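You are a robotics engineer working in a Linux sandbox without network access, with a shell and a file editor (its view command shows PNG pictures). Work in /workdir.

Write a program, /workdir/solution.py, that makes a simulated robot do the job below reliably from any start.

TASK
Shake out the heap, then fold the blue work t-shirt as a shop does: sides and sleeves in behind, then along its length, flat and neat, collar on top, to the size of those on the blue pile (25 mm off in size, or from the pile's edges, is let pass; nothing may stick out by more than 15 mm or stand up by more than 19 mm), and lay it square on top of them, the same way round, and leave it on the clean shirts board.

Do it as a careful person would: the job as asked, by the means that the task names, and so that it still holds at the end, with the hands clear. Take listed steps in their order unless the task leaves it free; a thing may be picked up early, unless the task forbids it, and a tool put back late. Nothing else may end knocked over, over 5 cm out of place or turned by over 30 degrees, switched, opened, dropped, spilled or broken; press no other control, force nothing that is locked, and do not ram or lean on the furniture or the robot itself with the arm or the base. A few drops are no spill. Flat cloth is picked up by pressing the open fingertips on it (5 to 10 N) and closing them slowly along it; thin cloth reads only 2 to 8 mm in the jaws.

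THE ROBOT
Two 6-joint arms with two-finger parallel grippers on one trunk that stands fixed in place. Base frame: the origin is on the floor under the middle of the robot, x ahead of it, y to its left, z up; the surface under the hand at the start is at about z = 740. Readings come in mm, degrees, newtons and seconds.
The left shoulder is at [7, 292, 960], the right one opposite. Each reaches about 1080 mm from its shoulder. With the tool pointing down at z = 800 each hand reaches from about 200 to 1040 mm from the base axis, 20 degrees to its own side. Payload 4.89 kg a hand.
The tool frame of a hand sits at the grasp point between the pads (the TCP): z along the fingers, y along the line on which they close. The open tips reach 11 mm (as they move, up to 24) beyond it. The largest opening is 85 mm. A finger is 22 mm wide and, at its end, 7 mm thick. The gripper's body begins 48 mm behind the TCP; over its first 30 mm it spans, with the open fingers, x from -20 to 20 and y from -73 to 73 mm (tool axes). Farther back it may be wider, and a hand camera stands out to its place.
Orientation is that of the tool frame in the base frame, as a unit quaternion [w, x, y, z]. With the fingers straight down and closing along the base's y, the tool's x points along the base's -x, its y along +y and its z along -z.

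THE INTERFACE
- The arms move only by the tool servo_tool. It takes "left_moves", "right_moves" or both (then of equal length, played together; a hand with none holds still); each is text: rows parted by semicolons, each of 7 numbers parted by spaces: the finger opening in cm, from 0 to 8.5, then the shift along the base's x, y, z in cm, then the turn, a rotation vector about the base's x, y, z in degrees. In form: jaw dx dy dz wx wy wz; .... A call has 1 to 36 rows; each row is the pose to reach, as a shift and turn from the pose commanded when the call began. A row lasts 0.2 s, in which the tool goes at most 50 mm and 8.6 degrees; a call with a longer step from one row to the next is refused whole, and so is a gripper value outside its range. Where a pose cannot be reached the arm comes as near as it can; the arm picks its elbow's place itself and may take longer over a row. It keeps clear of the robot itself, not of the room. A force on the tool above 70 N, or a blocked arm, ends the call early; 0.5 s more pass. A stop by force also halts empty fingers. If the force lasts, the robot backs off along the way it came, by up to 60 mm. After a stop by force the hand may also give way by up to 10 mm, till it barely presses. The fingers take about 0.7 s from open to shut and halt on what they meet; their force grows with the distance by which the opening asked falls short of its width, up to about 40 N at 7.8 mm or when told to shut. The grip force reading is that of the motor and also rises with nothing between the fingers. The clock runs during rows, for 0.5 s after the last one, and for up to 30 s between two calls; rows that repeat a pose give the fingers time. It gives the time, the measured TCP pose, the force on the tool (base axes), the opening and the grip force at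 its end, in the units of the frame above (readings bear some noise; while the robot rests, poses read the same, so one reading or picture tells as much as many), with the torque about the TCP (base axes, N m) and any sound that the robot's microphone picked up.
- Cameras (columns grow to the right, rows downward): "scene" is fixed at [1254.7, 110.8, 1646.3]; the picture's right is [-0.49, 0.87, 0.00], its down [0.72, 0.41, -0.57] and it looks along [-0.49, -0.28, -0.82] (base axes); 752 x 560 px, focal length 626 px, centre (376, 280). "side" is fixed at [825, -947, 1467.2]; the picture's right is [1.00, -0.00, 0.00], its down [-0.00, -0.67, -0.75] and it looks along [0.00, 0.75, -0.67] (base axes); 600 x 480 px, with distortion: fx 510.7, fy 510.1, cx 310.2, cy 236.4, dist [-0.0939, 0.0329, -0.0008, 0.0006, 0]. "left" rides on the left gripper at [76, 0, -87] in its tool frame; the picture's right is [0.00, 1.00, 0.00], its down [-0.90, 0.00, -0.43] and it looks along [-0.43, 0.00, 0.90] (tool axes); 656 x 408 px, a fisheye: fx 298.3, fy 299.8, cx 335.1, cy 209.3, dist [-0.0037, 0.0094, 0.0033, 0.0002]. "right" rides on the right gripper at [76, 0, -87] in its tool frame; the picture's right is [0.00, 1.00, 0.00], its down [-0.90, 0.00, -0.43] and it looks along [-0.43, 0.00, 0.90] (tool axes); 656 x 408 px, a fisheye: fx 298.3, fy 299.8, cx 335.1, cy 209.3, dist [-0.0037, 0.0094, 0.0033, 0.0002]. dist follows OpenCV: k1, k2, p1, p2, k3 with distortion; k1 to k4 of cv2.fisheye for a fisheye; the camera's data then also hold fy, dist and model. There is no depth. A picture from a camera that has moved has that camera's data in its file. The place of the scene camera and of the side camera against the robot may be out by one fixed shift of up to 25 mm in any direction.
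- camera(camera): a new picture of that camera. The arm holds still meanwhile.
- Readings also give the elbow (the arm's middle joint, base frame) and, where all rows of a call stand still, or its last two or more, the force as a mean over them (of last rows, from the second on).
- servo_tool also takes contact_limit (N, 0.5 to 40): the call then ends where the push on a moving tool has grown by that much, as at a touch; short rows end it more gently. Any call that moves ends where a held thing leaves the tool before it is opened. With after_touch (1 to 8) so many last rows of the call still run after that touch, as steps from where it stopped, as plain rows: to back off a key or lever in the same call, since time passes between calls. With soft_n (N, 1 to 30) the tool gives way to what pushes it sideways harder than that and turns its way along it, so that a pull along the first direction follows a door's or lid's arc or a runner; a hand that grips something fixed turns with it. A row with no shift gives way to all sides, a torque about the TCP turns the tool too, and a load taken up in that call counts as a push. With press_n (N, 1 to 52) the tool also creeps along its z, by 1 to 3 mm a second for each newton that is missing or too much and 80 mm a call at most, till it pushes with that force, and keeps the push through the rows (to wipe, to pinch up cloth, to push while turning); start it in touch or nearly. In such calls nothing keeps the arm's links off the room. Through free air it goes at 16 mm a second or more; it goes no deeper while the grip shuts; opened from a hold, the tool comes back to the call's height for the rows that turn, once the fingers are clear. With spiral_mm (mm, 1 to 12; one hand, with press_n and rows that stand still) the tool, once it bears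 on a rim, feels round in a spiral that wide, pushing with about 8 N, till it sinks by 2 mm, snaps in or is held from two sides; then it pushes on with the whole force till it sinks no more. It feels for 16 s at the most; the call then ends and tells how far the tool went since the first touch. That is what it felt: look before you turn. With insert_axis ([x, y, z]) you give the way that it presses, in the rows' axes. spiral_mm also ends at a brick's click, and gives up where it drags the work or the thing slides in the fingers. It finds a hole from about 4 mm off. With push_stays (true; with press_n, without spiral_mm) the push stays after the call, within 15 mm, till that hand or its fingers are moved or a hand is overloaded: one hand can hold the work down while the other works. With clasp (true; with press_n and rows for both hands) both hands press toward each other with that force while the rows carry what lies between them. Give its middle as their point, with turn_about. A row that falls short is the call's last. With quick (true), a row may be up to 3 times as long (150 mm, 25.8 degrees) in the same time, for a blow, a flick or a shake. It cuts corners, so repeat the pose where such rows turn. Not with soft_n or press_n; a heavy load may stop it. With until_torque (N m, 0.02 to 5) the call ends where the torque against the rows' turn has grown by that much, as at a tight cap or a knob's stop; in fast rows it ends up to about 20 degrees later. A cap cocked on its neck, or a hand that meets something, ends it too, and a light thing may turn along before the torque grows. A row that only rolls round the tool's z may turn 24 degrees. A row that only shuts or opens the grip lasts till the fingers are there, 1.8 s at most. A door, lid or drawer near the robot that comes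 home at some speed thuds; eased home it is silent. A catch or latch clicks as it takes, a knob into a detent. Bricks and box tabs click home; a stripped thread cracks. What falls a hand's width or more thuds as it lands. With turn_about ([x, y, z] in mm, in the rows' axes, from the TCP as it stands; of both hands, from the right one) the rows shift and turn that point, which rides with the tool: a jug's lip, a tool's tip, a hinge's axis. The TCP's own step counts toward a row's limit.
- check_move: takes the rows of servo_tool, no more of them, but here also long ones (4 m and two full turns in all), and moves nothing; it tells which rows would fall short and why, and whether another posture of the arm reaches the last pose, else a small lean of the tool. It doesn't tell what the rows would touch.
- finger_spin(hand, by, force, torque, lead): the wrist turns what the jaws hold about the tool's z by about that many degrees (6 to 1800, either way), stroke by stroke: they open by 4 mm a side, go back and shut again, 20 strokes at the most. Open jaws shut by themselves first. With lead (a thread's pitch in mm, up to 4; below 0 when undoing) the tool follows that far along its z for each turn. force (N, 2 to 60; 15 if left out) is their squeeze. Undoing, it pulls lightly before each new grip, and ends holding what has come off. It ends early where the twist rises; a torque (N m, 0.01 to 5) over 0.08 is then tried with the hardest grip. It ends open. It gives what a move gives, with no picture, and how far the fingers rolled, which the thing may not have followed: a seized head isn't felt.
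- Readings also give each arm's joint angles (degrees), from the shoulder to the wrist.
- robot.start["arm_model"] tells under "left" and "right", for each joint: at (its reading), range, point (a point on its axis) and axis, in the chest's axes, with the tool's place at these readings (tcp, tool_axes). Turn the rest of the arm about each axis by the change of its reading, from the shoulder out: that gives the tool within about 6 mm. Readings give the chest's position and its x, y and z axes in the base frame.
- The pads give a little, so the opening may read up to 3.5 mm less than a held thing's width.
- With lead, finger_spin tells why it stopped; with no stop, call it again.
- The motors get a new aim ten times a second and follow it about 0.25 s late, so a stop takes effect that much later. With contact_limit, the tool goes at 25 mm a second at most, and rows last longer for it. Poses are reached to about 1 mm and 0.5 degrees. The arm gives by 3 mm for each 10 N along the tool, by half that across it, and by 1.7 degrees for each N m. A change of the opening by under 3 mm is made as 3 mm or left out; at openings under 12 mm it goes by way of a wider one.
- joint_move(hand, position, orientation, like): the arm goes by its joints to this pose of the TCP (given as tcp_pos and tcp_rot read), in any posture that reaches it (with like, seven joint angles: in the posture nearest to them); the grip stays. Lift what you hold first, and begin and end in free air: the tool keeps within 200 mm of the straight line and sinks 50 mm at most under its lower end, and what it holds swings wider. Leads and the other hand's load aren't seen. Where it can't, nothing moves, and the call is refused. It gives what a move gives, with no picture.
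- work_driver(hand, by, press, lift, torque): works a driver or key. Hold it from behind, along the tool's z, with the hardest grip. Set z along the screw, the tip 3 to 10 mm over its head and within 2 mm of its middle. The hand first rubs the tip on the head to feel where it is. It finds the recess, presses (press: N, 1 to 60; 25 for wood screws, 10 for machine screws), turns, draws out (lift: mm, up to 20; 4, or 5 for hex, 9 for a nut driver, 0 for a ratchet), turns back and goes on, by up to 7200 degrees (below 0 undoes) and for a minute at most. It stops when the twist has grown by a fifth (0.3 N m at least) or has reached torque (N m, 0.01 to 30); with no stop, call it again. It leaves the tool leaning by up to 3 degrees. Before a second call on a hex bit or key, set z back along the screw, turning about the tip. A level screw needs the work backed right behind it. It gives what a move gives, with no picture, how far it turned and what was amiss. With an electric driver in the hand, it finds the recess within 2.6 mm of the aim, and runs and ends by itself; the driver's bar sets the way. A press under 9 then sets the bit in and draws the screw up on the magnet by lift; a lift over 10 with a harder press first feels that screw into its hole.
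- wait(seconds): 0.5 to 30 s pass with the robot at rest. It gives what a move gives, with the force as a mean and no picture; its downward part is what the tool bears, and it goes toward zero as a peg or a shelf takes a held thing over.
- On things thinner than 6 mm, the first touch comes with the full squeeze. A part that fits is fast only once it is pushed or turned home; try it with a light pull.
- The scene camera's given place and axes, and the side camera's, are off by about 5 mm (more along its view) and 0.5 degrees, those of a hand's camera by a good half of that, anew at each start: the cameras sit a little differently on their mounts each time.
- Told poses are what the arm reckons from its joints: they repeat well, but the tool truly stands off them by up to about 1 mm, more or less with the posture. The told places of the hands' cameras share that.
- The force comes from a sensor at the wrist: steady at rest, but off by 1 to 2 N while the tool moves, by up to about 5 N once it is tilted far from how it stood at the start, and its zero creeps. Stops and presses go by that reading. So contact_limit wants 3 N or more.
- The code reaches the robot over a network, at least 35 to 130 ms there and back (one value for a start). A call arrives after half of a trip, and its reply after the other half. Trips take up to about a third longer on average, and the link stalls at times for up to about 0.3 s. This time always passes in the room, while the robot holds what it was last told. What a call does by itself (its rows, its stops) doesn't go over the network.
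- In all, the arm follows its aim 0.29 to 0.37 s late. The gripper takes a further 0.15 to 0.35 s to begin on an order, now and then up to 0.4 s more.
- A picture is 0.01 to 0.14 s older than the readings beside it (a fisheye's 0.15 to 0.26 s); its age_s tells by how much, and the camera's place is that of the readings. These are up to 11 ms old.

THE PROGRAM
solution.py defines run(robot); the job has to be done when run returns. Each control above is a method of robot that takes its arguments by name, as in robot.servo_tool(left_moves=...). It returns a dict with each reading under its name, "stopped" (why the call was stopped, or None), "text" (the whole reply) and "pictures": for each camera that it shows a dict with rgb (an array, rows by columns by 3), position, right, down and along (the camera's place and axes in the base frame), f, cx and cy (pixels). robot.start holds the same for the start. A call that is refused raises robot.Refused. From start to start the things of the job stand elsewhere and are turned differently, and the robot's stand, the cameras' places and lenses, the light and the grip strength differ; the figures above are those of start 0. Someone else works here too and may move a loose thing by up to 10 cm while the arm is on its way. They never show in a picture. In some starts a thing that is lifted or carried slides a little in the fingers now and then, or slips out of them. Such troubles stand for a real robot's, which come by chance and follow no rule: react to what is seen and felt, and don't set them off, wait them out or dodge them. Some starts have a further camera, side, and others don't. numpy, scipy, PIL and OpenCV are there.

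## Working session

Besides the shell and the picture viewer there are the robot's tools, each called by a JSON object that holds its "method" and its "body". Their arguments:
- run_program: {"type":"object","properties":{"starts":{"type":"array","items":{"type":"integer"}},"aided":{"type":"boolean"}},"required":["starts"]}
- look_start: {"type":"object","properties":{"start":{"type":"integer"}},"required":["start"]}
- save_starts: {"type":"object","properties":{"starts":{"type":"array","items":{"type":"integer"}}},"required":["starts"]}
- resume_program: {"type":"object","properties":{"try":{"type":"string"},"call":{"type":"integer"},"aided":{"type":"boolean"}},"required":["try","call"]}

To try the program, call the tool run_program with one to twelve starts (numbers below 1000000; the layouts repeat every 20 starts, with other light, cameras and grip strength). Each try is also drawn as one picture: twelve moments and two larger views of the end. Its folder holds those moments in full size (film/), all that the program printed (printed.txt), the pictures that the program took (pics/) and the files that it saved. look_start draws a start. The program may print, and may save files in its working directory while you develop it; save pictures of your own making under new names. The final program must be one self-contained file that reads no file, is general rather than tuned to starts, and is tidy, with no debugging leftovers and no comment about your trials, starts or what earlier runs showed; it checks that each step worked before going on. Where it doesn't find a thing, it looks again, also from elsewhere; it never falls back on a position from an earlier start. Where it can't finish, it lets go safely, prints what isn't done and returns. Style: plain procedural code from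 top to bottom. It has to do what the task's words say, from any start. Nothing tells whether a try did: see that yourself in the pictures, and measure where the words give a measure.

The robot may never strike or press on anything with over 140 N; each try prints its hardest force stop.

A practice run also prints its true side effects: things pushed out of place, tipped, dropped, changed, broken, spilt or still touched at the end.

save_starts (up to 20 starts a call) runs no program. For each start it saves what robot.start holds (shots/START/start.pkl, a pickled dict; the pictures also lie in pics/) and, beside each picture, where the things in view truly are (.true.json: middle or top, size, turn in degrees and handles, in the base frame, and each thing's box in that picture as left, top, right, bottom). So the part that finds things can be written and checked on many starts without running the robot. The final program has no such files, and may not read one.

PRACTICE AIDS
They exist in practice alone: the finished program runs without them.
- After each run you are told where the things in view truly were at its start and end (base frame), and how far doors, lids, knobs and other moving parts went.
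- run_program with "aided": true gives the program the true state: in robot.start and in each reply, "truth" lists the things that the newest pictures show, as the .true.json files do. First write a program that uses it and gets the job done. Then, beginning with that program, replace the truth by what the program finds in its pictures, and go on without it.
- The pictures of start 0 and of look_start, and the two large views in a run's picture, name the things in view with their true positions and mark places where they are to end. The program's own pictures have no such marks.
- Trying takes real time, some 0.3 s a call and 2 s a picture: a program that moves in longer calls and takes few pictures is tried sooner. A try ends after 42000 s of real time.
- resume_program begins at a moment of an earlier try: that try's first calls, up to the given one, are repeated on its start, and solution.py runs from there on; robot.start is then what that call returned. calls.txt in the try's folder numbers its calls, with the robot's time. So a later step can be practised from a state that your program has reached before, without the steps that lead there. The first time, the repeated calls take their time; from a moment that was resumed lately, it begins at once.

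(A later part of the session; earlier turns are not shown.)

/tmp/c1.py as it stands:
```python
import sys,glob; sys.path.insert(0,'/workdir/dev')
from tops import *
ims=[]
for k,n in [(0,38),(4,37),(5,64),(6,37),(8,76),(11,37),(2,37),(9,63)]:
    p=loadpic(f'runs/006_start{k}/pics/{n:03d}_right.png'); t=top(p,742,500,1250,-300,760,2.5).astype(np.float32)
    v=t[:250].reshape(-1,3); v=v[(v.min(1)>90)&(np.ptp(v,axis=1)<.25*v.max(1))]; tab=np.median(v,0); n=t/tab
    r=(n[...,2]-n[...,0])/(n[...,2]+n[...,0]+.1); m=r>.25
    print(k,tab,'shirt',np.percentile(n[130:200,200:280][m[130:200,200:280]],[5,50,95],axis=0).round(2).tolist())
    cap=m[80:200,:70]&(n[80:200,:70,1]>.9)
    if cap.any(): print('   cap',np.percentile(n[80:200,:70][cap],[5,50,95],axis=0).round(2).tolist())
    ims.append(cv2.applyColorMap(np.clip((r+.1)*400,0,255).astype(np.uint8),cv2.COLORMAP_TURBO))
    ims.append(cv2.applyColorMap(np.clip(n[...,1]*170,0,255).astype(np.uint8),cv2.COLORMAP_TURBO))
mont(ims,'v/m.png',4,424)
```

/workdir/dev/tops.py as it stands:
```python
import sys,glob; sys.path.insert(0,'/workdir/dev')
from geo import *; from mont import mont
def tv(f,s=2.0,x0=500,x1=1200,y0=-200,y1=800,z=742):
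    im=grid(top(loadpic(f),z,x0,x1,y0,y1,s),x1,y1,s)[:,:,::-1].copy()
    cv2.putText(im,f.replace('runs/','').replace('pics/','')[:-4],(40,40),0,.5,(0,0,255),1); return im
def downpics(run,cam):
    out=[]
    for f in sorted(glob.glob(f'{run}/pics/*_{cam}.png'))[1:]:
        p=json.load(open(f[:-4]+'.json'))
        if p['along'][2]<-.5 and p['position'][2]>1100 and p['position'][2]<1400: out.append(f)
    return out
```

```bash
cd /workdir; sed -n 330,640p dev/prog.py
```

```text
    for _ in range(2):
        maps = [colours(photo(hand)) for hand in views]
        nearer = np.abs(GRID[..., 1:] - vec(*views.values())).argmin(axis=-1)
        tone = np.where(nearer[..., None] == 0, maps[0], maps[-1])
        found = patches(cloth_in(tone) & (GRID[..., 0] > S.edge + 3) & (GRID[..., 1] > S.clear))
        if found:
            show(tone, found[0])  # DBG
            return found[0], tone
        move(75, rest=2, **{hand: [changed(over_table(y), 60 * Z)] for hand, y in views.items()})
    raise Setback("the shirt is not in sight")


def end_of(patch, towards, inset=22.0):
    """A place just inside the patch's end in this direction."""
    points = GRID[patch].astype(float)
    end = points[(points @ towards).argmax()]
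    inward = unit(points[np.linalg.norm(points - end, axis=1) < 70].mean(axis=0) - end)
    place = end + inset * inward
    place[0] = max(place[0], S.edge + 28)
    mark(place)  # DBG
    return place


def lowest_in(picture, axis):
    """The lowest end of the cloth that hangs round the upright line through `axis`: where the
    camera's ray to it crosses the upright plane through that line."""
    eye = picture["position"]
    side = np.r_[left_of(unit(axis - eye[:2])), 0]
    rise, across = CELL * np.mgrid[-20:100, -70:71]
    points = np.r_[axis, eye[2]] + rise[..., None] * Z + across[..., None] * side
    tone = cv2.GaussianBlur(relative(redraw(picture, points)), (0, 0), 0.8)
    cloth = (tone[..., 2] > 1.14 * tone[..., 0] + 0.008) & (tone[..., 1] < 0.55)
    found = [patch for patch in patches(cloth, 1200) if rise[patch].max() > 40]
    glance(tone, found)  # DBG
    if not found:
        return None
    cloth = np.any(found, axis=0)
    band = cloth & (rise <= rise[cloth].min() + 22)
    parts = ndimage.label(band)[0]
    end = points[parts == parts[band][0]]
    return vec(*end[:, :2].mean(axis=0), end[:, 2].min())


def find_collar(patch):
    """Fit neck and shoulders to the patch's rim: the collar's middle and the way down the shirt."""
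    across = np.linspace(-130, 130, 41)
    down = np.interp(np.abs(across), *OUTLINE.T)
    depth = depth_map(patch)

    def misfit(middle, axis):
        side = axis[..., ::-1] * (-1, 1)
        return read(depth, middle[..., None, :] + across[:, None] * side[..., None, :]
                    + down[:, None] * axis[..., None, :])

    rim = rim_of(patch)
    run = np.r_[0, np.cumsum(np.linalg.norm(np.diff(np.vstack([rim, rim]), axis=0), axis=1))]
    other = rim[np.searchsorted(run, run[:len(rim)] + 1.09 * NECK) % len(rim)]
    middles, chords = (rim + other) / 2, other - rim
    axes = chords[:, ::-1] * (-1, 1) / (np.linalg.norm(chords, axis=1, keepdims=True) + 1e-6)
    axes[read(depth, middles + 50 * axes) < read(depth, middles - 50 * axes)] *= -1
    middles += 4 * axes
    best = np.minimum(np.abs(misfit(middles, axes)), 15).mean(axis=1).argmin()
    fit = least_squares(lambda p: misfit(p[:2], heading(p[2])), [*middles[best], azimuth(axes[best])],
                        loss="soft_l1", diff_step=1e-3, max_nfev=15)
    error = np.minimum(np.abs(fit.fun), 15).mean()
    note("collar", fit.x.round(), "error", round(error, 2))  # DBG
    mark(*(fit.x[:2] + across[:, None] * left_of(heading(fit.x[2])) + down[:, None] * heading(fit.x[2])), size=0)  # DBG
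    return (fit.x[:2], heading(fit.x[2])) if error < 2.6 else None


def near_side(axis):
    """The direction across the shirt that points to the robot."""
    return left_of(axis) * np.sign(axis[1])


def shoulder_grip(patch, collar, across):
    """The place just inside the near shoulder's edge, this far from the shirt's middle."""
    middle, axis = collar
    down = np.interp(across, *OUTLINE.T) + np.arange(-45.0, 46)
    line = middle + across * near_side(axis) + down[:, None] * axis
    inside = read(np.float32(patch), line) > 0.5
    if inside[0] or not inside[-1]:
        raise Setback("the shoulder does not lie flat")
    place = line[inside.argmax()] + 18 * axis
    mark(place)  # DBG
    return place


def find_hem_corner(patch, collar):
    """The near corner of the hem, with the directions along the hem and up the side."""
    middle, axis = collar
    rim = rim_of(patch)
    corner = rim[(rim @ (axis + near_side(axis))).argmax()]
    ahead = (rim - corner) @ (axis - near_side(axis))
    gap = np.linalg.norm(rim - corner, axis=1)
    lines = []
    for part in (ahead > 0, ahead < 0):
        points = rim[part & (gap > 30) & (gap < 150)]
        if len(points) < 15:
            raise Setback("the hem has no clear corner")
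        dx, dy, x, y = cv2.fitLine(np.float32(points), cv2.DIST_HUBER, 0, 0.01, 0.01).ravel()
        lines.append((vec(x, y), vec(dx, dy) * np.sign(vec(dx, dy) @ (vec(x, y) - corner))))
    (on_hem, hem), (on_side, side) = lines
    if abs(hem @ side) > 0.5:
        raise Setback("the hem has no clear corner")
    meet = on_hem + hem * np.linalg.solve(np.c_[hem, -side], on_side - on_hem)[0]
    flaw = max(np.linalg.norm(meet - corner) - 10, 0) + abs(
        np.linalg.norm(meet - middle) - np.hypot(HALF_HEM, SHIRT_LENGTH)) / 2
    note("hem corner", corner.round(), meet.round(), "hem", round(azimuth(hem)), "side", round(azimuth(side)), "from collar", round(np.linalg.norm(meet - middle)), "flaw", round(flaw))  # DBG
    mark(meet, meet + 100 * hem, meet + 100 * side)  # DBG
    return SimpleNamespace(seen=corner, place=meet, hem=hem, side=side, flaw=flaw)


def shows_print(patch, tone):
    """Whether the white print on the shirt's front is in view."""
    inner = depth_map(patch) > 15
    return np.count_nonzero(inner & (blueness(tone) < 0.1) & (tone[..., 0] > 0.9)) * CELL ** 2 > 400


def pile_and_rest(tone, start):
    """The blue patch that has the wooden board round it, and the other patches."""
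    wood = (blueness(tone) < -0.12) & (tone[..., 0] > 0.8) & (GRID[..., 0] > start)
    beside_wood = cv2.dilate(np.uint8(wood), np.ones((9, 9), np.uint8)) > 0
    found = patches(cloth_in(tone) & (GRID[..., 0] > start))
    touch = [np.count_nonzero(patch & beside_wood) for patch in found]
    if not found or max(touch) < 30:
        return None, found
    return found.pop(int(np.argmax(touch))), found


def box_of(patch, yaw):
    """Middle, heading (the one nearest to `yaw`), length and width of a patch's rectangle."""
    middle, size, angle = cv2.minAreaRect(np.float32(rim_of(patch)))
    quarters = round(wrap(yaw - angle) / 90)
    length, width = size[::-1] if quarters % 2 else size
    return SimpleNamespace(middle=vec(*middle), yaw=wrap(angle + 90 * quarters),
                           length=length + CELL / 2, width=width + CELL / 2)


def pile_from_above(picture, height):
    """The rectangle of the pile's top at this height, headed towards its collar."""
    tone = colours(picture, height)
    lit = tone[..., 2] > 0.55
    found = [patch for patch in patches(cloth_in(tone) & lit, 60000)
             if np.linalg.norm(GRID[patch].mean(axis=0) - S.pile.middle) < 170]
    if not found:
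        raise Setback("the pile is not in sight")
    show(tone, found[0])  # DBG
    box = box_of(found[0], S.pile.yaw)
    box.length += COLLAR_TIPS
    box.middle += COLLAR_TIPS / 4 * heading(box.yaw)
    note("pile", height, box.middle.round(1), round(box.yaw, 1), round(box.length), round(box.width))  # DBG
    return box


def over_pile(back=60.0, **left):
    x, y = S.pile.middle
    move(75, rest=2, right=[spot(min(x + 40 - back, 900), y + 10, 400, 90, jaw=85)], **left)
    return photo("right")


def find_edge(tone):
    """The x at which the table begins."""
    bare = (tone.min(axis=-1) > 0.6)[:, np.abs(GRID[0, :, 1]) < 450].mean(axis=1) > 0.4
    return float(GRID[bare.argmax(), 0, 0])


def survey():
    """Look the table over: its near edge, and where the pile is."""
    for up in (0, 80):
        move(75, rest=2, left=[spot(560, 480, 440 + up, 0, (20, 0), 85)],
             right=[spot(560, -150, 460 + up, 0, (18, 0), 85)])
        tone = colours(photo("right"))
        S.edge = find_edge(tone)
        pile, rest = pile_and_rest(tone, S.edge + 3)
        if pile is not None:
            show(tone, pile)  # DBG
            return pile
    raise Setback("the pile is not in sight")


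def measure_pile(patch):
    """Measure the pile from two places above it, which also gives its height."""
    S.pile = box_of(patch, 0)
    S.pile.middle = S.pile.middle - (20, 0)
    pictures = [over_pile(back) for back in (190, 50)]
    S.rim = 40.0
    for _ in range(2):
        a, b = (pile_from_above(picture, S.rim).middle for picture in pictures)
        baseline = (pictures[1]["position"] - pictures[0]["position"])[:2]
        distance = pictures[0]["position"][2] - TABLE - S.rim
        slip = (a - b) @ baseline / (baseline @ baseline)
        S.rim += distance * slip / (1 + slip)
    S.pile, S.top = pile_from_above(pictures[1], S.rim), S.rim + 9
    S.size = S.pile.length, S.pile.width
    S.clear = S.pile.middle[1] + board_half_span(S.pile.yaw) + 12
    S.collar_y = max(-60.0, S.clear + 30)
    note("edge", S.edge, "top", S.top, "clear", S.clear)  # DBG


def board_half_span(yaw):
    """How far the board reaches to the left of the pile's middle."""
    along, across = np.abs(heading(yaw))[::-1]
    return (S.size[0] / 2 + 17) * along + (S.size[1] / 2 + BOARD_RIM) * across


# ---------------------------------------------------------------- shaking out

def grab_heap(patch):
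    """Take a handful from the middle of the heap with the left hand, deeper at each try."""
    depth = cv2.GaussianBlur(depth_map(patch), (0, 0), 8)
    inner = GRID[depth > 0.6 * depth.max()]
    middle = inner[np.linalg.norm(inner - GRID[patch].mean(axis=0), axis=1).argmin()]
    x, y = middle + 0.07 * (measured("right")[0][:2] - (110, 0) - middle)
    az = azimuth(vec(x, y) - BASE["left"][:2])
    mark(vec(x, y))  # DBG
    for height in (75, 35):
        move(70, left=[spot(x, y, up, az, jaw=40) for up in (220, 130, height + 15, height)],
             right=[over_table(-380)])
        work_jaws(["left"], [0] * 6)
        if holds("left"):
            return
    pinch(50, left=(vec(x, y), az))


def hanging(hand, height):
    """A waypoint from which the shirt hangs over the table where the other hand gets at it."""
    return spot(S.edge + 60, 100 * SIDE[hand], height, -45 * SIDE[hand])


def facing(hand, place, angle, back, up):
    """A waypoint with the open hand level and pointing at this place, from the hand's own side."""
    az = -SIDE[hand] * angle
    return spot(*place[:2] - back * heading(az), place[2] - TABLE + up, az, 90 * heading(az), 85)


def side_view(hand, place):
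    """A waypoint from which the hand's camera sees this place from well to the side."""
    return changed(facing(hand, place, 48, 0, 50), (45, 200 * SIDE[hand], 0))


def sight(hand, axis):
    """The camera's place and the hanging shirt's lowest end, as a mean over one swing."""
    ends = []
    for pause in (0, 0.55):
        if pause:
            S.last = S.robot.wait(seconds=pause)
            log('wait')  # DBG
        picture = photo(hand)
        ends.append(lowest_in(picture, axis))
        if ends[-1] is None:
            return None, None
    note("ends", np.round(ends).tolist())  # DBG
    return picture["position"], np.mean(ends, axis=0)


def take_lowest(hand, drop):
    """Shake the shirt from the other hand, and take the end that then hangs lowest, expected
    `drop` below it. Returns the distance between the hands."""
    holder = OTHER[hand]
    top = hanging(holder, min(drop + 260, 930))
    end = vec(*top[:2], TABLE + top[2] - drop)
    move(65, **{holder: [top], hand: [changed(side_view(hand, end), (0, 70 * SIDE[hand], 0))]})
    shake([holder], 120)
    for _ in range(6):
        lift = np.clip(TABLE + 190 - end[2], 0, 940 - top[2])
        top, end = changed(top, lift * Z), vec(*top[:2], max(end[2] + lift, TABLE + 150))
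        move(60, rest=2, **{holder: [top], hand: [side_view(hand, end)]})
        check_hold(holder)
        first_eye, first = sight(hand, end[:2])
        if first is None or abs(first[2] - end[2] - 25) > 65:
            end[2] = end[2] + 120 if first is None else first[2] - 15
            continue
        move(65, rest=2, **{hand: [facing(hand, first, 35, 170, 55)]})
        eye, second = sight(hand, first[:2])
        if second is None:
            continue
        share = np.linalg.solve(np.c_[second - eye, first_eye - first][:2], (first_eye - eye)[:2])[0]
        end = eye + np.clip(share, 0.6, 1.5) * (second - eye)
        note("end", end.round(), "share", round(share, 2))  # DBG
        move(40, **{hand: [facing(hand, end, 35, back, 24) for back in (90, -20)]})
        peek(hand)  # DBG
        work_jaws([hand], [0] * 6)
        if holds(hand):
            return np.linalg.norm(here(hand)[:3] - here(holder)[:3])
        move(**{hand: [changed(here(hand), jaw=85), facing(hand, end, 35, 170, 24)]})
    raise Setback("the shirt's lowest end could not be taken")


def hand_over(hand, length):
    """This hand raises its end of the shirt while the other lowers its own and lets go."""
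    giver = OTHER[hand]
    ways = [changed(hanging(hand, 430), (0, -80 * SIDE[hand], 0)), hanging(hand, 640)]
    move(65, **{hand: ways, giver: [spot(S.edge + 60, way[1] + 0.63 * length * SIDE[giver], way[2] + up * length,
                                         -60 * SIDE[giver]) for way, up in zip(ways, (0.55, -0.35))]})
    check_hold(hand)
    let_go(giver, opening=85, back=70)


def take_diagonal(holder, drop):
    """Pass the shirt from hand to hand by its lowest end until it is held by opposite corners."""
    for turn_number in range(4):
        length = take_lowest(OTHER[holder], drop)
        note("length", round(length))  # DBG
        if length > VAR.get("diag", 670) and (turn_number or drop > 700):
            return length
        holder, drop = OTHER[holder], 740
        hand_over(holder, length)
    raise Setback("the shirt did not come loose")
```

```bash
cd /workdir; sed -n 640,920p dev/prog.py; cat dev/dbg.py dev/x7.py dev/mk.sh
```

```text
def lay_diagonal(length):
    """Spread the shirt between two opposite corners and lay it down; the right hand lets go."""
    span = min(length - 25, 700)
    right = S.collar_y - 30

    def both(*points):
        return {hand: [spot(S.edge + x, right + span * (hand == "left"), height, -90 * SIDE[hand])
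                       for x, height in points] for hand in HANDS}

    ways = both((40, 540))
    for hand in HANDS:
        way = (here(hand) + ways[hand][0]) / 2
        ways[hand].insert(0, np.r_[way[0], way[1] + 50 * SIDE[hand], way[2:6], 0])
    move(65, **ways)
    shake(HANDS, 90)
    peek("scene")  # DBG
    move(45, **both((20, 470), (400, 85), (405, 45)))
    check_hold("left")
    let_go("right")


def lay_from_side(span):
    """Hang the shirt from one side, collar to the right, draw it up over the table's edge and
    lay it down."""
    def both(*points):
        return {hand: [spot(S.edge + x + lead * (hand == "left"), S.collar_y + 75 + span * (hand == "left"),
                            height, -90 * SIDE[hand]) for x, lead, height in points] for hand in HANDS}

    ways = both((0, 0, 590))
    move(60, **{hand: [changed(here(hand), 60 * Z),
                       np.r_[(here(hand)[:2] + ways[hand][0][:2]) / 2, 330, ways[hand][0][3:]]] + ways[hand]
                for hand in HANDS})
    shake(HANDS, 80)
    peek("scene", "side")  # DBG
    if VAR.get('squeegee', 1):  # DBG
        move(45, **both((-35, 0, 560), (-35, 0, 400), (220, 10, 220), (425, 45, 100), (430, 50, 30)))  # DBG
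    else: move(45, **both((-30, 0, 530), (425, 45, 75), (430, 50, 30)))  # DBG
    check_hold(*HANDS)
    let_go(*HANDS)


def shake_out():
    """From the heap to a shirt held by a hem corner (left) and that side's shoulder (right)."""
    grab_heap(see_shirt(left=520, right=60)[0])
    move(70, left=[changed(here("left"), 220 * Z)])
    holder, drop = "left", 470
    for _ in range(3):
        lay_diagonal(take_diagonal(holder, drop))
        patch, _ = see_shirt(right=130)
        collar = find_collar(patch)
        if collar is not None and collar[1][1] > 0:
            pinch(right=(shoulder_grip(patch, collar, 190), azimuth(collar[1])))
            return
        place = end_of(patch, vec(-1, 0))
        pinch(50, right=(place, azimuth(place - BASE["right"][:2])))
        let_go("left", opening=85)
        move(70, left=[over_table(500)], right=[changed(here("right"), (0, -80, 300))])
        holder, drop = "right", 740
    raise Setback("the collar did not come to light")


def spread_face_up():
    """Lay the shirt out front upward; returns the grips on its near fold line."""
    span = 560.0
    span += VAR.get('span', 0)  # DBG
    for _ in range(4):
        lay_from_side(span)
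        patch, tone = see_shirt(left=S.collar_y + 560, right=S.collar_y + 90)
        collar = find_collar(patch)
        if collar is None or collar[1][1] < 0.7:
            raise Setback("the shirt did not lie down flat")
        corner = find_hem_corner(patch, collar)
        if shows_print(patch, tone) and corner.flaw < 35:
            half = S.size[1] / 2
            return (shoulder_grip(patch, collar, half), azimuth(collar[1])), (
                corner.place + (HALF_HEM - half) * corner.hem + 18 * corner.side,
                azimuth(left_of(corner.hem)) - 180)
        shoulder = shoulder_grip(patch, collar, 190)
        hem = corner.seen + 20 * (corner.hem + corner.side)
        hem[0] = max(hem[0], S.edge + 22)
        span = np.linalg.norm(hem - shoulder) + 5
        pinch(left=(hem, -90), right=(shoulder, azimuth(collar[1])))
    raise Setback("the shirt did not come to lie front upward")


# ---------------------------------------------------------------- folding

def fold_sides(shoulder, hem):
    """Hang the shirt from one fold line, lay the far side down and fold back over it."""
    span = np.linalg.norm(hem[0] - shoulder[0]) + 3
    note("g span", round(span))  # DBG
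    pinch(right=shoulder, left=hem)
    width = S.size[1]

    def both(*points):
        return {hand: [spot(S.edge + x, S.collar_y + 52 + span * (hand == "left"), height,
                            -90 * SIDE[hand], (lean, 0)) for x, height, lean in points] for hand in HANDS}

    ways = both((170, 280, 0), (100, 530, 0))
    move(50, rest=4, **{hand: [changed(here(hand), 50 * Z)] + ways[hand] for hand in HANDS})
    check_hold(*HANDS)
    peek("scene", "side")  # DBG
    turning = width - 17
    move(35, **both((100, 504, 0), (604 - turning + 12, turning, 0), (254, turning - 43, 0),
                    (60, 36, 35), (42, 16, 45)))
    check_hold(*HANDS)
    let_go(*HANDS, opening=24)


def measure_strip():
    """Check the shirt with its sides folded in; returns the grips for the fold along its length."""
    patch, _ = see_shirt(left=S.collar_y + 520, right=S.collar_y + 200)
    collar = find_collar(patch)
    if collar is None:
        raise Setback("the collar does not lie flat")
    middle, axis = collar
    length, width = S.size
    points = GRID[patch] - middle
    for _ in range(2):
        down, across = points @ axis, points @ near_side(axis)
        levels = np.arange(55, SHIRT_LENGTH - 40, 15)
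        slices = [across[np.abs(down - level) < 4] for level in levels]
        if not all(map(len, slices)):
            raise Setback("the shirt has come out short")
        near, far = vec(*map(np.max, slices)) + CELL / 2, vec(*map(np.min, slices)) - CELL / 2
        upper = levels < length + 20
        drift = np.polyfit(levels[upper], (near + far)[upper] / 2, 1)[0]
        side = near_side(axis)
        axis = unit(axis + drift * side)
    note("strip near", near.round().astype(int).tolist(), "far", far.round().astype(int).tolist(), "length", round(down.max()), "axis", round(azimuth(axis), 1))  # DBG
    if np.abs(near - far - width).max() > VAR.get('wide', 30):
        raise Setback("the sides are not folded in evenly")
    fold = middle + length * axis
    grips = [fold + (np.interp(length, levels, edge) + inset) * side for edge, inset in ((far, VAR.get('inset', 45)), (near, -VAR.get('inset', 45)))]
    mark(*grips)  # DBG
    S.collar_y = middle[1]
    return grips, azimuth(-side)


def beside_board(hand, middle, yaw, back, height, lean):
    """A waypoint with the shut fingers beside the board, `back` short of the pile's middle."""
    ahead, out = heading(yaw), SIDE[hand] * left_of(heading(yaw))
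    place = middle - back * ahead + (S.size[1] / 2 + BOARD_RIM + 27) * out
    return spot(*place, height + 0.14 * lean, yaw - 90 * SIDE[hand], lean * (0.5 * ahead - 0.87 * out) - 7 * out)


def plan_shift(middle, yaw):
    """As much of the board's way as one clasp allows: its end, where to clasp, and the leans."""
    now = S.pile.middle, S.pile.yaw
    for most, share in ((22, 1), (22, 0.8), (22, 0.6), (30, 1), (30, 0.8), (30, 0.6), (30, 0.4)):
        goal = now[0] + share * (middle - now[0]), now[1] + share * wrap(yaw - now[1])
        back = min(S.size[0] / 2 - 32, *(beside_board(hand, *pose, 0, 0, 0)[0] - S.edge - 28
                                         for pose in (now, goal) for hand in HANDS))
        try:
            return goal, back, {hand: max(needed_lean(hand, changed(beside_board(hand, *pose, back, 40, 0), -16 * SIDE[hand] * Y),
                                                      heading(pose[1] - 60 * SIDE[hand]), most)
                                          for pose in (now, goal)) for hand in HANDS}
        except Setback:
            continue
    raise Setback("the board is out of reach")


def shift_board(middle, yaw):
    """Clasp the board by its sides and slide it towards this place, pile and all."""
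    (middle, yaw), back, lean = plan_shift(middle, yaw)
    note("shift", middle.round(), round(yaw), round(back), lean)  # DBG

    def beside(hand, height):
        return beside_board(hand, S.pile.middle, S.pile.yaw, back, height, lean[hand])

    move(70, **{hand: [beside(hand, height) for height in (220, 100, S.top + 12)] for hand in HANDS})
    send({hand: [(0, *(beside(hand, 2.4) - here(hand))[:3] * share, 0, 0, 0) for share in (0.5, 1)]
          for hand in HANDS}, contact_limit=8)
    if max(here(hand)[2] for hand in HANDS) < 8.5:
        send({hand: [(0,) * 7] * 10 for hand in HANDS}, press_n=13, clasp=True)
        way = np.r_[middle - S.pile.middle, 0, 0, 0, wrap(yaw - S.pile.yaw)]
        count = int(np.clip(np.linalg.norm(way[:2]) / 16, 8, 30))
        shares = (1 - np.cos(np.linspace(0, np.pi, count + 1)[1:])) / 2
        pivot = np.r_[S.pile.middle - measured("right")[0][:2], 0]
        send({hand: [(0, *share * way) for share in shares] for hand in HANDS}, turn_about=pivot.tolist())
        S.pile.middle, S.pile.yaw = middle, yaw
    out = {hand: np.r_[14 * SIDE[hand] * left_of(heading(S.pile.yaw)), 0] for hand in HANDS}
    move(**{hand: [changed(here(hand), out[hand] + up * Z) for up in (1, 25, 150)] for hand in HANDS})


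def look_at_pile():
    S.pile = pile_from_above(over_pile(left=[over_table(400)]), S.rim)


def bring_board(middle, yaw, within):
    """Slide the board until the pile stands at this place."""
    for _ in range(5):
        if np.linalg.norm(S.pile.middle - middle) < within and abs(wrap(S.pile.yaw - yaw)) < 7:
            return
        shift_board(middle, yaw)
        look_at_pile()
    raise Setback("the board did not slide into place")


def fold_onto_pile(grips, az):
    """Hang the shirt from the fold across it and lay it on the pile, collar end first."""
    length = S.size[0]
    span = np.linalg.norm(grips[0] - grips[1])
    fold = (grips[0] + grips[1]) / 2
    ahead = heading(S.pile.yaw)
    hang = length - PINCH / 2
    toe = {"left": -VAR.get('tl', 8), "right": VAR.get('tr', 20)}
    pinch(VAR.get('open', PINCH), left=(grips[0], az, toe["left"]), right=(grips[1], az, toe["right"]))
    peek("left", "right")  # DBG

    def both(*points):
        return {hand: [spot(*(middle + SIDE[hand] * span / 2 * heading(angle)), height, angle,
                            lean * ahead + toe[hand] * heading(angle))
                       for middle, height, angle, lean in points] for hand in HANDS}

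    def on_pile(along, height, lean=0):
        return S.pile.middle + along * ahead, S.top + height, S.pile.yaw + 90, lean

    high = S.top + hang + 40
    start = on_pile(length / 2 + 20, hang + 30)
    lifted = fold - (30, 130)
    move(35, **both((fold, 50, az, 0), (fold - (15, 90), 280, az + 5, 0), (lifted, high, az + 25, 0)))
    peek("scene", "side")  # DBG
    move(35, rest=3, **both(*((lifted + share * (start[0] - lifted), high,
                               az + 25 + 1.2 * share * (start[2] - az - 25), 0) for share in (0.25, 0.5, 0.75)), start))
    check_hold(*HANDS)
    peek("scene", "side")  # DBG
    end = length / 2 - hang
    move(25, **both(on_pile(length / 2 + 20, hang - 5), on_pile(end + 30, 45, 36), on_pile(end, 18, 45)))
    peek("scene", "side")  # DBG
    let_go(*HANDS, opening=24, back=36)
    move(**{hand: [changed(here(hand), 70 * Z)] for hand in HANDS})


# ---------------------------------------------------------------- the job

def put_down():
    """Lower what the hands still hold onto the middle of the table, and let go."""
    holding = [hand for hand in HANDS if holds(hand)]
    move(**{hand: [changed(here(hand), 40 * Z)] for hand in HANDS})
    for hand in [hand for hand in HANDS if hand not in holding] + holding[1:]:
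        let_go(hand, opening=85, back=70)
        move(60, **{hand: [changed(here(hand), (0, 150 * SIDE[hand], 60)), over_table(480 * SIDE[hand])]})
    for hand in holding[:1]:
        high = max(here(hand)[2], 480)
        move(60, **{hand: [spot(S.edge + x, 230, height, -45 * SIDE[hand])
                           for x, height in ((130, high), (260, 330), (250, 120))]})
        let_go(hand, opening=85, back=70)


def run(robot):
    S.robot, S.last = robot, robot.start
    S.jaw = {hand: 85.0 for hand in HANDS}
    begin(robot)  # DBG
    measure_pile(survey())
    for _ in range(4):
        try:
            shake_out()
            fold_sides(*spread_face_up())
            grips, az = measure_strip()
            break
        except Setback as setback:
            note("SETBACK", setback)  # DBG
            put_down()
    peek("scene", "side")  # DBG
    look_at_pile()
    home = S.pile.middle, S.pile.yaw
    bring_board(vec(S.edge + S.size[0] / 2 - VAR.get('over', 40), S.collar_y - 25 - board_half_span(4)), 4, 20)
    fold_onto_pile(grips, az)
    pile_from_above(over_pile(left=[over_table(400)]), S.top + 6)
    peek("scene", "side")  # DBG
    bring_board(*home, 20)
    peek("scene", "side")  # DBG

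# ---- development helpers
import time, traceback, os
IDS={0: (556, 70, 587), 1: (554, 85, 508), 2: (601, 135, 620), 3: (548, 121, 538), 4: (550, 106, 518), 5: (589, 113, 600), 6: (553, 97, 572), 7: (550, 106, 518), 8: (538, 156, 585), 9: (650, 181, 572), 10: (592, 139, 568), 11: (549, 111, 548), 12: (605, 155, 549), 13: (556, 73, 569), 14: (549, 115, 664), 15: (541, 148, 538), 16: (540, 153, 517), 17: (557, 63, 504), 18: (576, 174, 699), 19: (554, 86, 647)}
VAR={}; D=SimpleNamespace(n=0,im=None,k=0,file=None,limit=1e9,tr=None)
class Enough(BaseException): pass
def begin(robot):
    D.t0=time.time(); D.file=open('log.txt','w'); D.cpu=time.process_time()
    name=os.path.basename(os.getcwd()); D.start=int(name.split('start')[1]) if 'start' in name else 0
    VAR.update(variant(D.start)); note(name,VAR,time.strftime('%H:%M:%S'))
def note(*a): print('     ',*a,file=D.file,flush=True)
def log(tag='',cam=None):
    import inspect
    D.n+=1; r={**S.last,**(cam or {})}; who='>'.join(f.function for f in inspect.stack(0)[2:5][::-1] if f.function not in('run','work','<listcomp>','<module>','send'))
    extra=[l for l in r['text'].split('\n') if not l.startswith(('t:','left_','right_','chest','left joints','right joints','truth'))] if 'photo' not in str(tag) else []
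    if cam: print(f"{D.n:3d} {tag}",file=D.file,flush=True)
    else: print(f"{D.n:3d} [{time.time()-D.t0:5.0f}s t={r['t']:.1f}] {who} {tag or ''}", *(f"{h[0]}:{np.round(here(h)[:6]).astype(int).tolist()} F{np.round(r[h+'_wrist_force'],1).tolist()} w{r[h+'_width']} g{r[h+'_finger_force']:.0f}".replace(', ',',') for h in HANDS),*extra,file=D.file,flush=True)
    t=r.get('truth') or []; t=t['things'] if isinstance(t,dict) else t
    for x in t:
        if 'own_corners' in x and 'photo' in str(tag): note('   T',str(np.array(x['own_corners']+[x['neck']]).astype(int).tolist()).replace(', ',','),x['lies_open'],x['top_z'])
    if r['t']>VAR.get('limit',1e9): raise Enough()
def peek(*cams):
    for c in cams:
        if c in S.robot.start['pictures'] or c!='side':
            try: log('photo '+c,S.robot.camera(camera=c))
            except S.robot.Refused: pass
def show(tone,patch):
    D.k+=1; D.name=f'map{D.k:02d}_{D.n:03d}.png'; D.im=np.ascontiguousarray(np.clip(tone[...,::-1]*160,0,255).astype(np.uint8))
    cv2.drawContours(D.im,cv2.findContours(np.uint8(patch),cv2.RETR_EXTERNAL,cv2.CHAIN_APPROX_NONE)[0],-1,(0,255,255),1); mark()
def glance(tone,found):
    D.k+=1; im=np.ascontiguousarray(np.clip(tone[...,::-1]**.6*220,0,255).astype(np.uint8))
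    for f in found: cv2.drawContours(im,cv2.findContours(np.uint8(f),cv2.RETR_EXTERNAL,cv2.CHAIN_APPROX_NONE)[0],-1,(0,255,255),1)
    D.side=im[::-1,::-1]; cv2.imwrite(f'tip{D.k:02d}_{D.n:03d}.png',D.side)
def mark(*pts,size=3):
    if D.im is None: return
    for p in pts: cv2.circle(D.im,tuple(int(round(v)) for v in ((p-CORNER)/CELL)[::-1]),size,(0,0,255),-1)
    cv2.imwrite(D.name,D.im[::-1,::-1])
def variant(k): return {}
work=run
def run(robot):
    try: work(robot)
    except Enough: note('time limit')
    except Exception: note(traceback.format_exc()); print(traceback.format_exc()[-300:])
    note('end',time.strftime('%H:%M:%S'),'cpu',round(time.process_time()-D.cpu,1))
def variant(k):
    i=[100,103,104,109,112,113,114,115,116,117,118,119].index(k)
    return dict(limit=215,wide=70,inset=[58,45,58,30][i%4],squeegee=int(i%3!=2),open=[36,48][i//2%2],span=[0,-15][i//6])
#!/bin/sh
# mk.sh [extra.py]: development build of solution.py
cd /workdir; cat dev/prog.py dev/dbg.py $1 > solution.py
```

```bash
cd /workdir; cat dev/c1.py; cat dev/mock.py
```

```text
## shirt geometry (fitted): hem 475, length 650 from collar chord; (lateral,down): neck pt (78,0), shoulder seam (208,65), sleeve tip (372,177), cuff low (288,293), armpit (225,265). truth sleeve corner is 30 mm in from tip.
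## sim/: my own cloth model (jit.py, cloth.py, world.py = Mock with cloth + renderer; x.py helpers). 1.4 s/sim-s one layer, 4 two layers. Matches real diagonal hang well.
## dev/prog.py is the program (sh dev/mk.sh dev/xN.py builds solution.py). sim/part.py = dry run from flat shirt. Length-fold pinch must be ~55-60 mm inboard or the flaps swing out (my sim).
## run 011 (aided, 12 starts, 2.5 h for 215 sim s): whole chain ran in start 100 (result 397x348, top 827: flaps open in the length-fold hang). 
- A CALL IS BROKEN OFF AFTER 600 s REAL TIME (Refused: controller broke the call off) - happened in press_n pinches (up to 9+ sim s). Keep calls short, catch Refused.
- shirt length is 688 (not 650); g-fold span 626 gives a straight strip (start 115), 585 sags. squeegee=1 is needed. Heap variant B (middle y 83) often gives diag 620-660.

def fold_c(grips, az, down=55):
    length = S.size[0]
    span = np.linalg.norm(grips[0] - grips[1]) + VAR.get('pull', 0)
    top = (grips[0] + grips[1]) / 2
    ahead = heading(S.pile.yaw)
    hang = SHIRT_LENGTH - down - PINCH / 2
    pinch(left=(grips[0], az), right=(grips[1], az))

    def both(*points):
        return {hand: [spot(*(middle + SIDE[hand] * span / 2 * heading(angle)), height, angle,
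                            lean * ahead) for middle, height, angle, lean in points] for hand in HANDS}

    def on_pile(along, height, lean=0):
        return S.pile.middle + along * ahead, S.top + height, S.pile.yaw + 90, lean

    upper = length - 5 - down - PINCH / 2
    hem = -length / 2 + hang - upper - VAR.get('loop', 13)
    start = on_pile(hem + VAR.get('lead', 10), hang + 30, 55)
    move(40, **both((top, 50, az, 0), (top + (0, 60), 300, az + 10, 5), (top + (-20, 20), 560, az + 40, 25), (top + (0, -40), start[1], az + 70, 45)))
    peek("scene", "side")
    move(35, rest=3, **both(start))
    peek("scene", "side")
    move(35, **both(on_pile(hem + VAR.get('lead', 10), hang - 5, 55), on_pile(-length / 2 + VAR.get('back', 15), upper + VAR.get('th', 5), 20)))
    peek("scene", "side")
    end = -length / 2 + upper
    move(35, **both(on_pile(-length / 2 + 130, upper - 45, 20), on_pile(end - 12, 75, 35), on_pile(end, 20, 35)))
    peek("scene", "side")
    let_go(*HANDS, opening=36, back=45)
    move(**{hand: [changed(here(hand), 70 * Z)] for hand in HANDS})


def fold_d(grips, az):
    """grips: far (left hand), near (right hand); the strip's hem points to the pile's collar"""
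    length = S.size[0]
    span = np.linalg.norm(grips[0] - grips[1]) + VAR.get('pull', 0)
    fold = (grips[0] + grips[1]) / 2
    ahead = heading(S.pile.yaw)
    pinch(VAR.get('open', PINCH), left=(grips[0], az), right=(grips[1], az))
    def both(*points):
        return {hand: [spot(*(middle + SIDE[hand] * span / 2 * heading(az)), height, az) for middle, height in points] for hand in HANDS}
    h = VAR.get('h', 110)
    end = S.pile.middle - (length / 2 - VAR.get('short', 15)) * ahead
    way = unit(end - fold); far = np.linalg.norm(end - fold)
    v = VAR.get('v', 35)
    move(v, **both((fold + VAR.get('r0', 10) * way, 40), (fold + VAR.get('r1', 90) * way, h), (fold + 300 * way, VAR.get('h2', h))))
    peek("scene", "side")
    move(v, **both((fold + 480 * way, VAR.get('h3', S.top + 70))))
    peek("scene", "side")
    move(v, **both((end - 50 * way, S.top + 50), (end, S.top + 22)))
    peek("scene", "side")
    let_go(*HANDS, opening=30, back=45)
    move(**{hand: [changed(here(hand), 70 * Z)] for hand in HANDS})
"""kinematic stand-in: checks rows for step size, reach, table and arm-arm clearance"""
import numpy as np, pickle, copy
from scipy.spatial.transform import Rotation as Rot
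SIDE={'left':1,'right':-1}
def skeleton(h,P,R,w):
    B=np.array([60,SIDE[h]*420,960.]); z=R[:,2]; W=P-242*z-B; r=max(np.hypot(*W[:2]),135)
    az=np.arctan2(W[1],W[0])+SIDE[h]*np.arcsin(134/r); e=np.array([np.cos(az),np.sin(az),0]); n=np.array([-e[1],e[0],0])
    a=np.cross(z,n); bend=np.degrees(np.arcsin(min(1,np.linalg.norm(a)))); a/=np.linalg.norm(a); w2=W-100*a
    u,v=w2@e,w2[2]; d=np.hypot(u,v); roll=np.degrees(np.arctan2(R[:,0]@np.cross(a,z),-R[:,0]@a))
    dd=min(d,816.9); al=np.arctan2(v,u)+np.arccos(np.clip((425**2+dd*dd-392**2)/(2*425*dd),-1,1))
    el=425*(np.cos(al)*e+np.sin(al)*np.array([0,0,1.])); o=-SIDE[h]*n
    caps=[(B+138*o,B+el+138*o,60),(B+el+7*o,B+w2-127*o,48),(B+w2-170*o,B+w2,45),(B+w2-45*a,B+W,45),(B+W-45*z,P-100*z,45),(P-87*z,P-87*z+80*R[:,0],22),
          (P-65*z-R[:,1]*45,P-65*z+R[:,1]*45,22)]+[(P-40*z+s*R[:,1]*(w/2+8),P+5*z+s*R[:,1]*(w/2+4),6) for s in(1,-1)]
    return d,roll,bend,90-np.degrees(al),caps
def pts(caps):
    t=np.linspace(0,1,9)[:,None]
    return np.vstack([a+(b-a)*t for a,b,r in caps]),np.repeat([r for a,b,r in caps],9)
class Refused(Exception): pass
class Mock:
    Refused=Refused
    def __init__(s,k):
        s.start=pickle.load(open(f'/workdir/shots/{k}/start.pkl','rb')); s.t=0; s.n=0; s.k=k
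        s.p={h:np.array(s.start[h+'_tcp_pos']) for h in SIDE}; s.R={h:np.diag([-1.,1,-1]) for h in SIDE}; s.w={h:85. for h in SIDE}; s.roll={}
        s.start['truth']=s.truth()
    def truth(s): return []
    def step(s,dt,kw): pass
    def width(s,h): return max(s.w[h],3.)
    def reply(s,stopped=None,pics=None):
        r={'t':round(s.t,2),'stopped':stopped,'text':stopped or 't: 0','pictures':pics or {},'truth':s.truth()}
        for h in SIDE:
            x,y,z,w=Rot.from_matrix(s.R[h]).as_quat()
            r.update({h+'_tcp_pos':list(s.p[h]),h+'_tcp_rot':[w,x,y,z],h+'_wrist_force':[0,0,0],h+'_width':round(s.width(h),1),h+'_finger_force':5.,h+'_ft_torque':[0,0,0]})
        return r
    def servo_tool(s,**kw):
        s.n+=1; rows={h:np.array([r.split() for r in kw[h+'_moves'].split(';')],float) for h in SIDE if h+'_moves' in kw}
        n=len(next(iter(rows.values()))); assert 1<=n<=36 and all(len(r)==n for r in rows.values()); q=3 if kw.get('quick') else 1
        assert not(kw.get('quick') and kw.get('press_n'))
        p0=copy.deepcopy(s.p); R0=copy.deepcopy(s.R); warn={}; stop=None
        for i in range(n):
            s.prev=(copy.deepcopy(s.p),copy.deepcopy(s.R),dict(s.w))
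            for h,r in rows.items():
                p=p0[h]+10*r[i,1:4]; R=Rot.from_rotvec(r[i,4:],degrees=True).as_matrix()@R0[h]; assert 0<=r[i,0]<=8.5
                assert np.linalg.norm(p-s.p[h])<=50*q+.01,('step',s.n,i,h); assert np.degrees(Rot.from_matrix(R@s.R[h].T).magnitude())<=8.6*q,('turn',s.n,i,h)
                s.p[h],s.R[h],s.w[h]=p,R,10*r[i,0]
            P={}
            for h in SIDE:
                d,roll,bend,sh,caps=skeleton(h,s.p[h],s.R[h],s.w[h]); P[h]=pts(caps); c,r=P[h]
                def W(k,v,big):
                    if (h,k) not in warn or (v>warn[h,k][0])==big: warn[h,k]=(round(float(v)),i)
                if d>812: W('reach',d,True)
                if d<230: W('close',d,False)
                if abs(roll)>172 or abs(roll-s.roll.get(h,roll))>90: W('roll',abs(roll),True)
                s.roll[h]=roll
                if bend<15: W('singular',bend,False)
                gap=np.hypot(np.maximum(585-c[:,0],0),np.maximum(c[:,2]-740,0))-r
                if gap[:-18].min()<8: W('table%d'%(gap[:-18].argmin()//9),gap[:-18].min(),False)
                g=(np.hypot(np.maximum(c[:,0]-170,0),np.maximum(abs(c[:,2]-770)-30,0))-r)[9:]
                if g.min()<20: W('beam',g.min(),False)
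            D=np.linalg.norm(P['left'][0][:,None]-P['right'][0][None],axis=2)-P['left'][1][:,None]-P['right'][1][None]
            if D.min()<30: W('arms%d-%d'%tuple(v//9 for v in np.unravel_index(D.argmin(),D.shape)),D.min(),False)
            s.t+=.2; stop=s.step(.2,kw)
            if stop: break
        s.prev=(copy.deepcopy(s.p),copy.deepcopy(s.R),dict(s.w)); s.t+=.5; s.step(.5,{})
        if warn: print('WARN call',s.n,'of',n,'rows',warn,{h:np.round(s.p[h]).tolist() for h in rows})
        return s.reply(stop)
    def camera(s,camera):
        s.n+=1; return s.reply(pics={camera:s.start['pictures'][camera]})
    def wait(s,seconds):
        s.n+=1; s.t+=seconds; s.step(seconds,{}); return s.reply()
```

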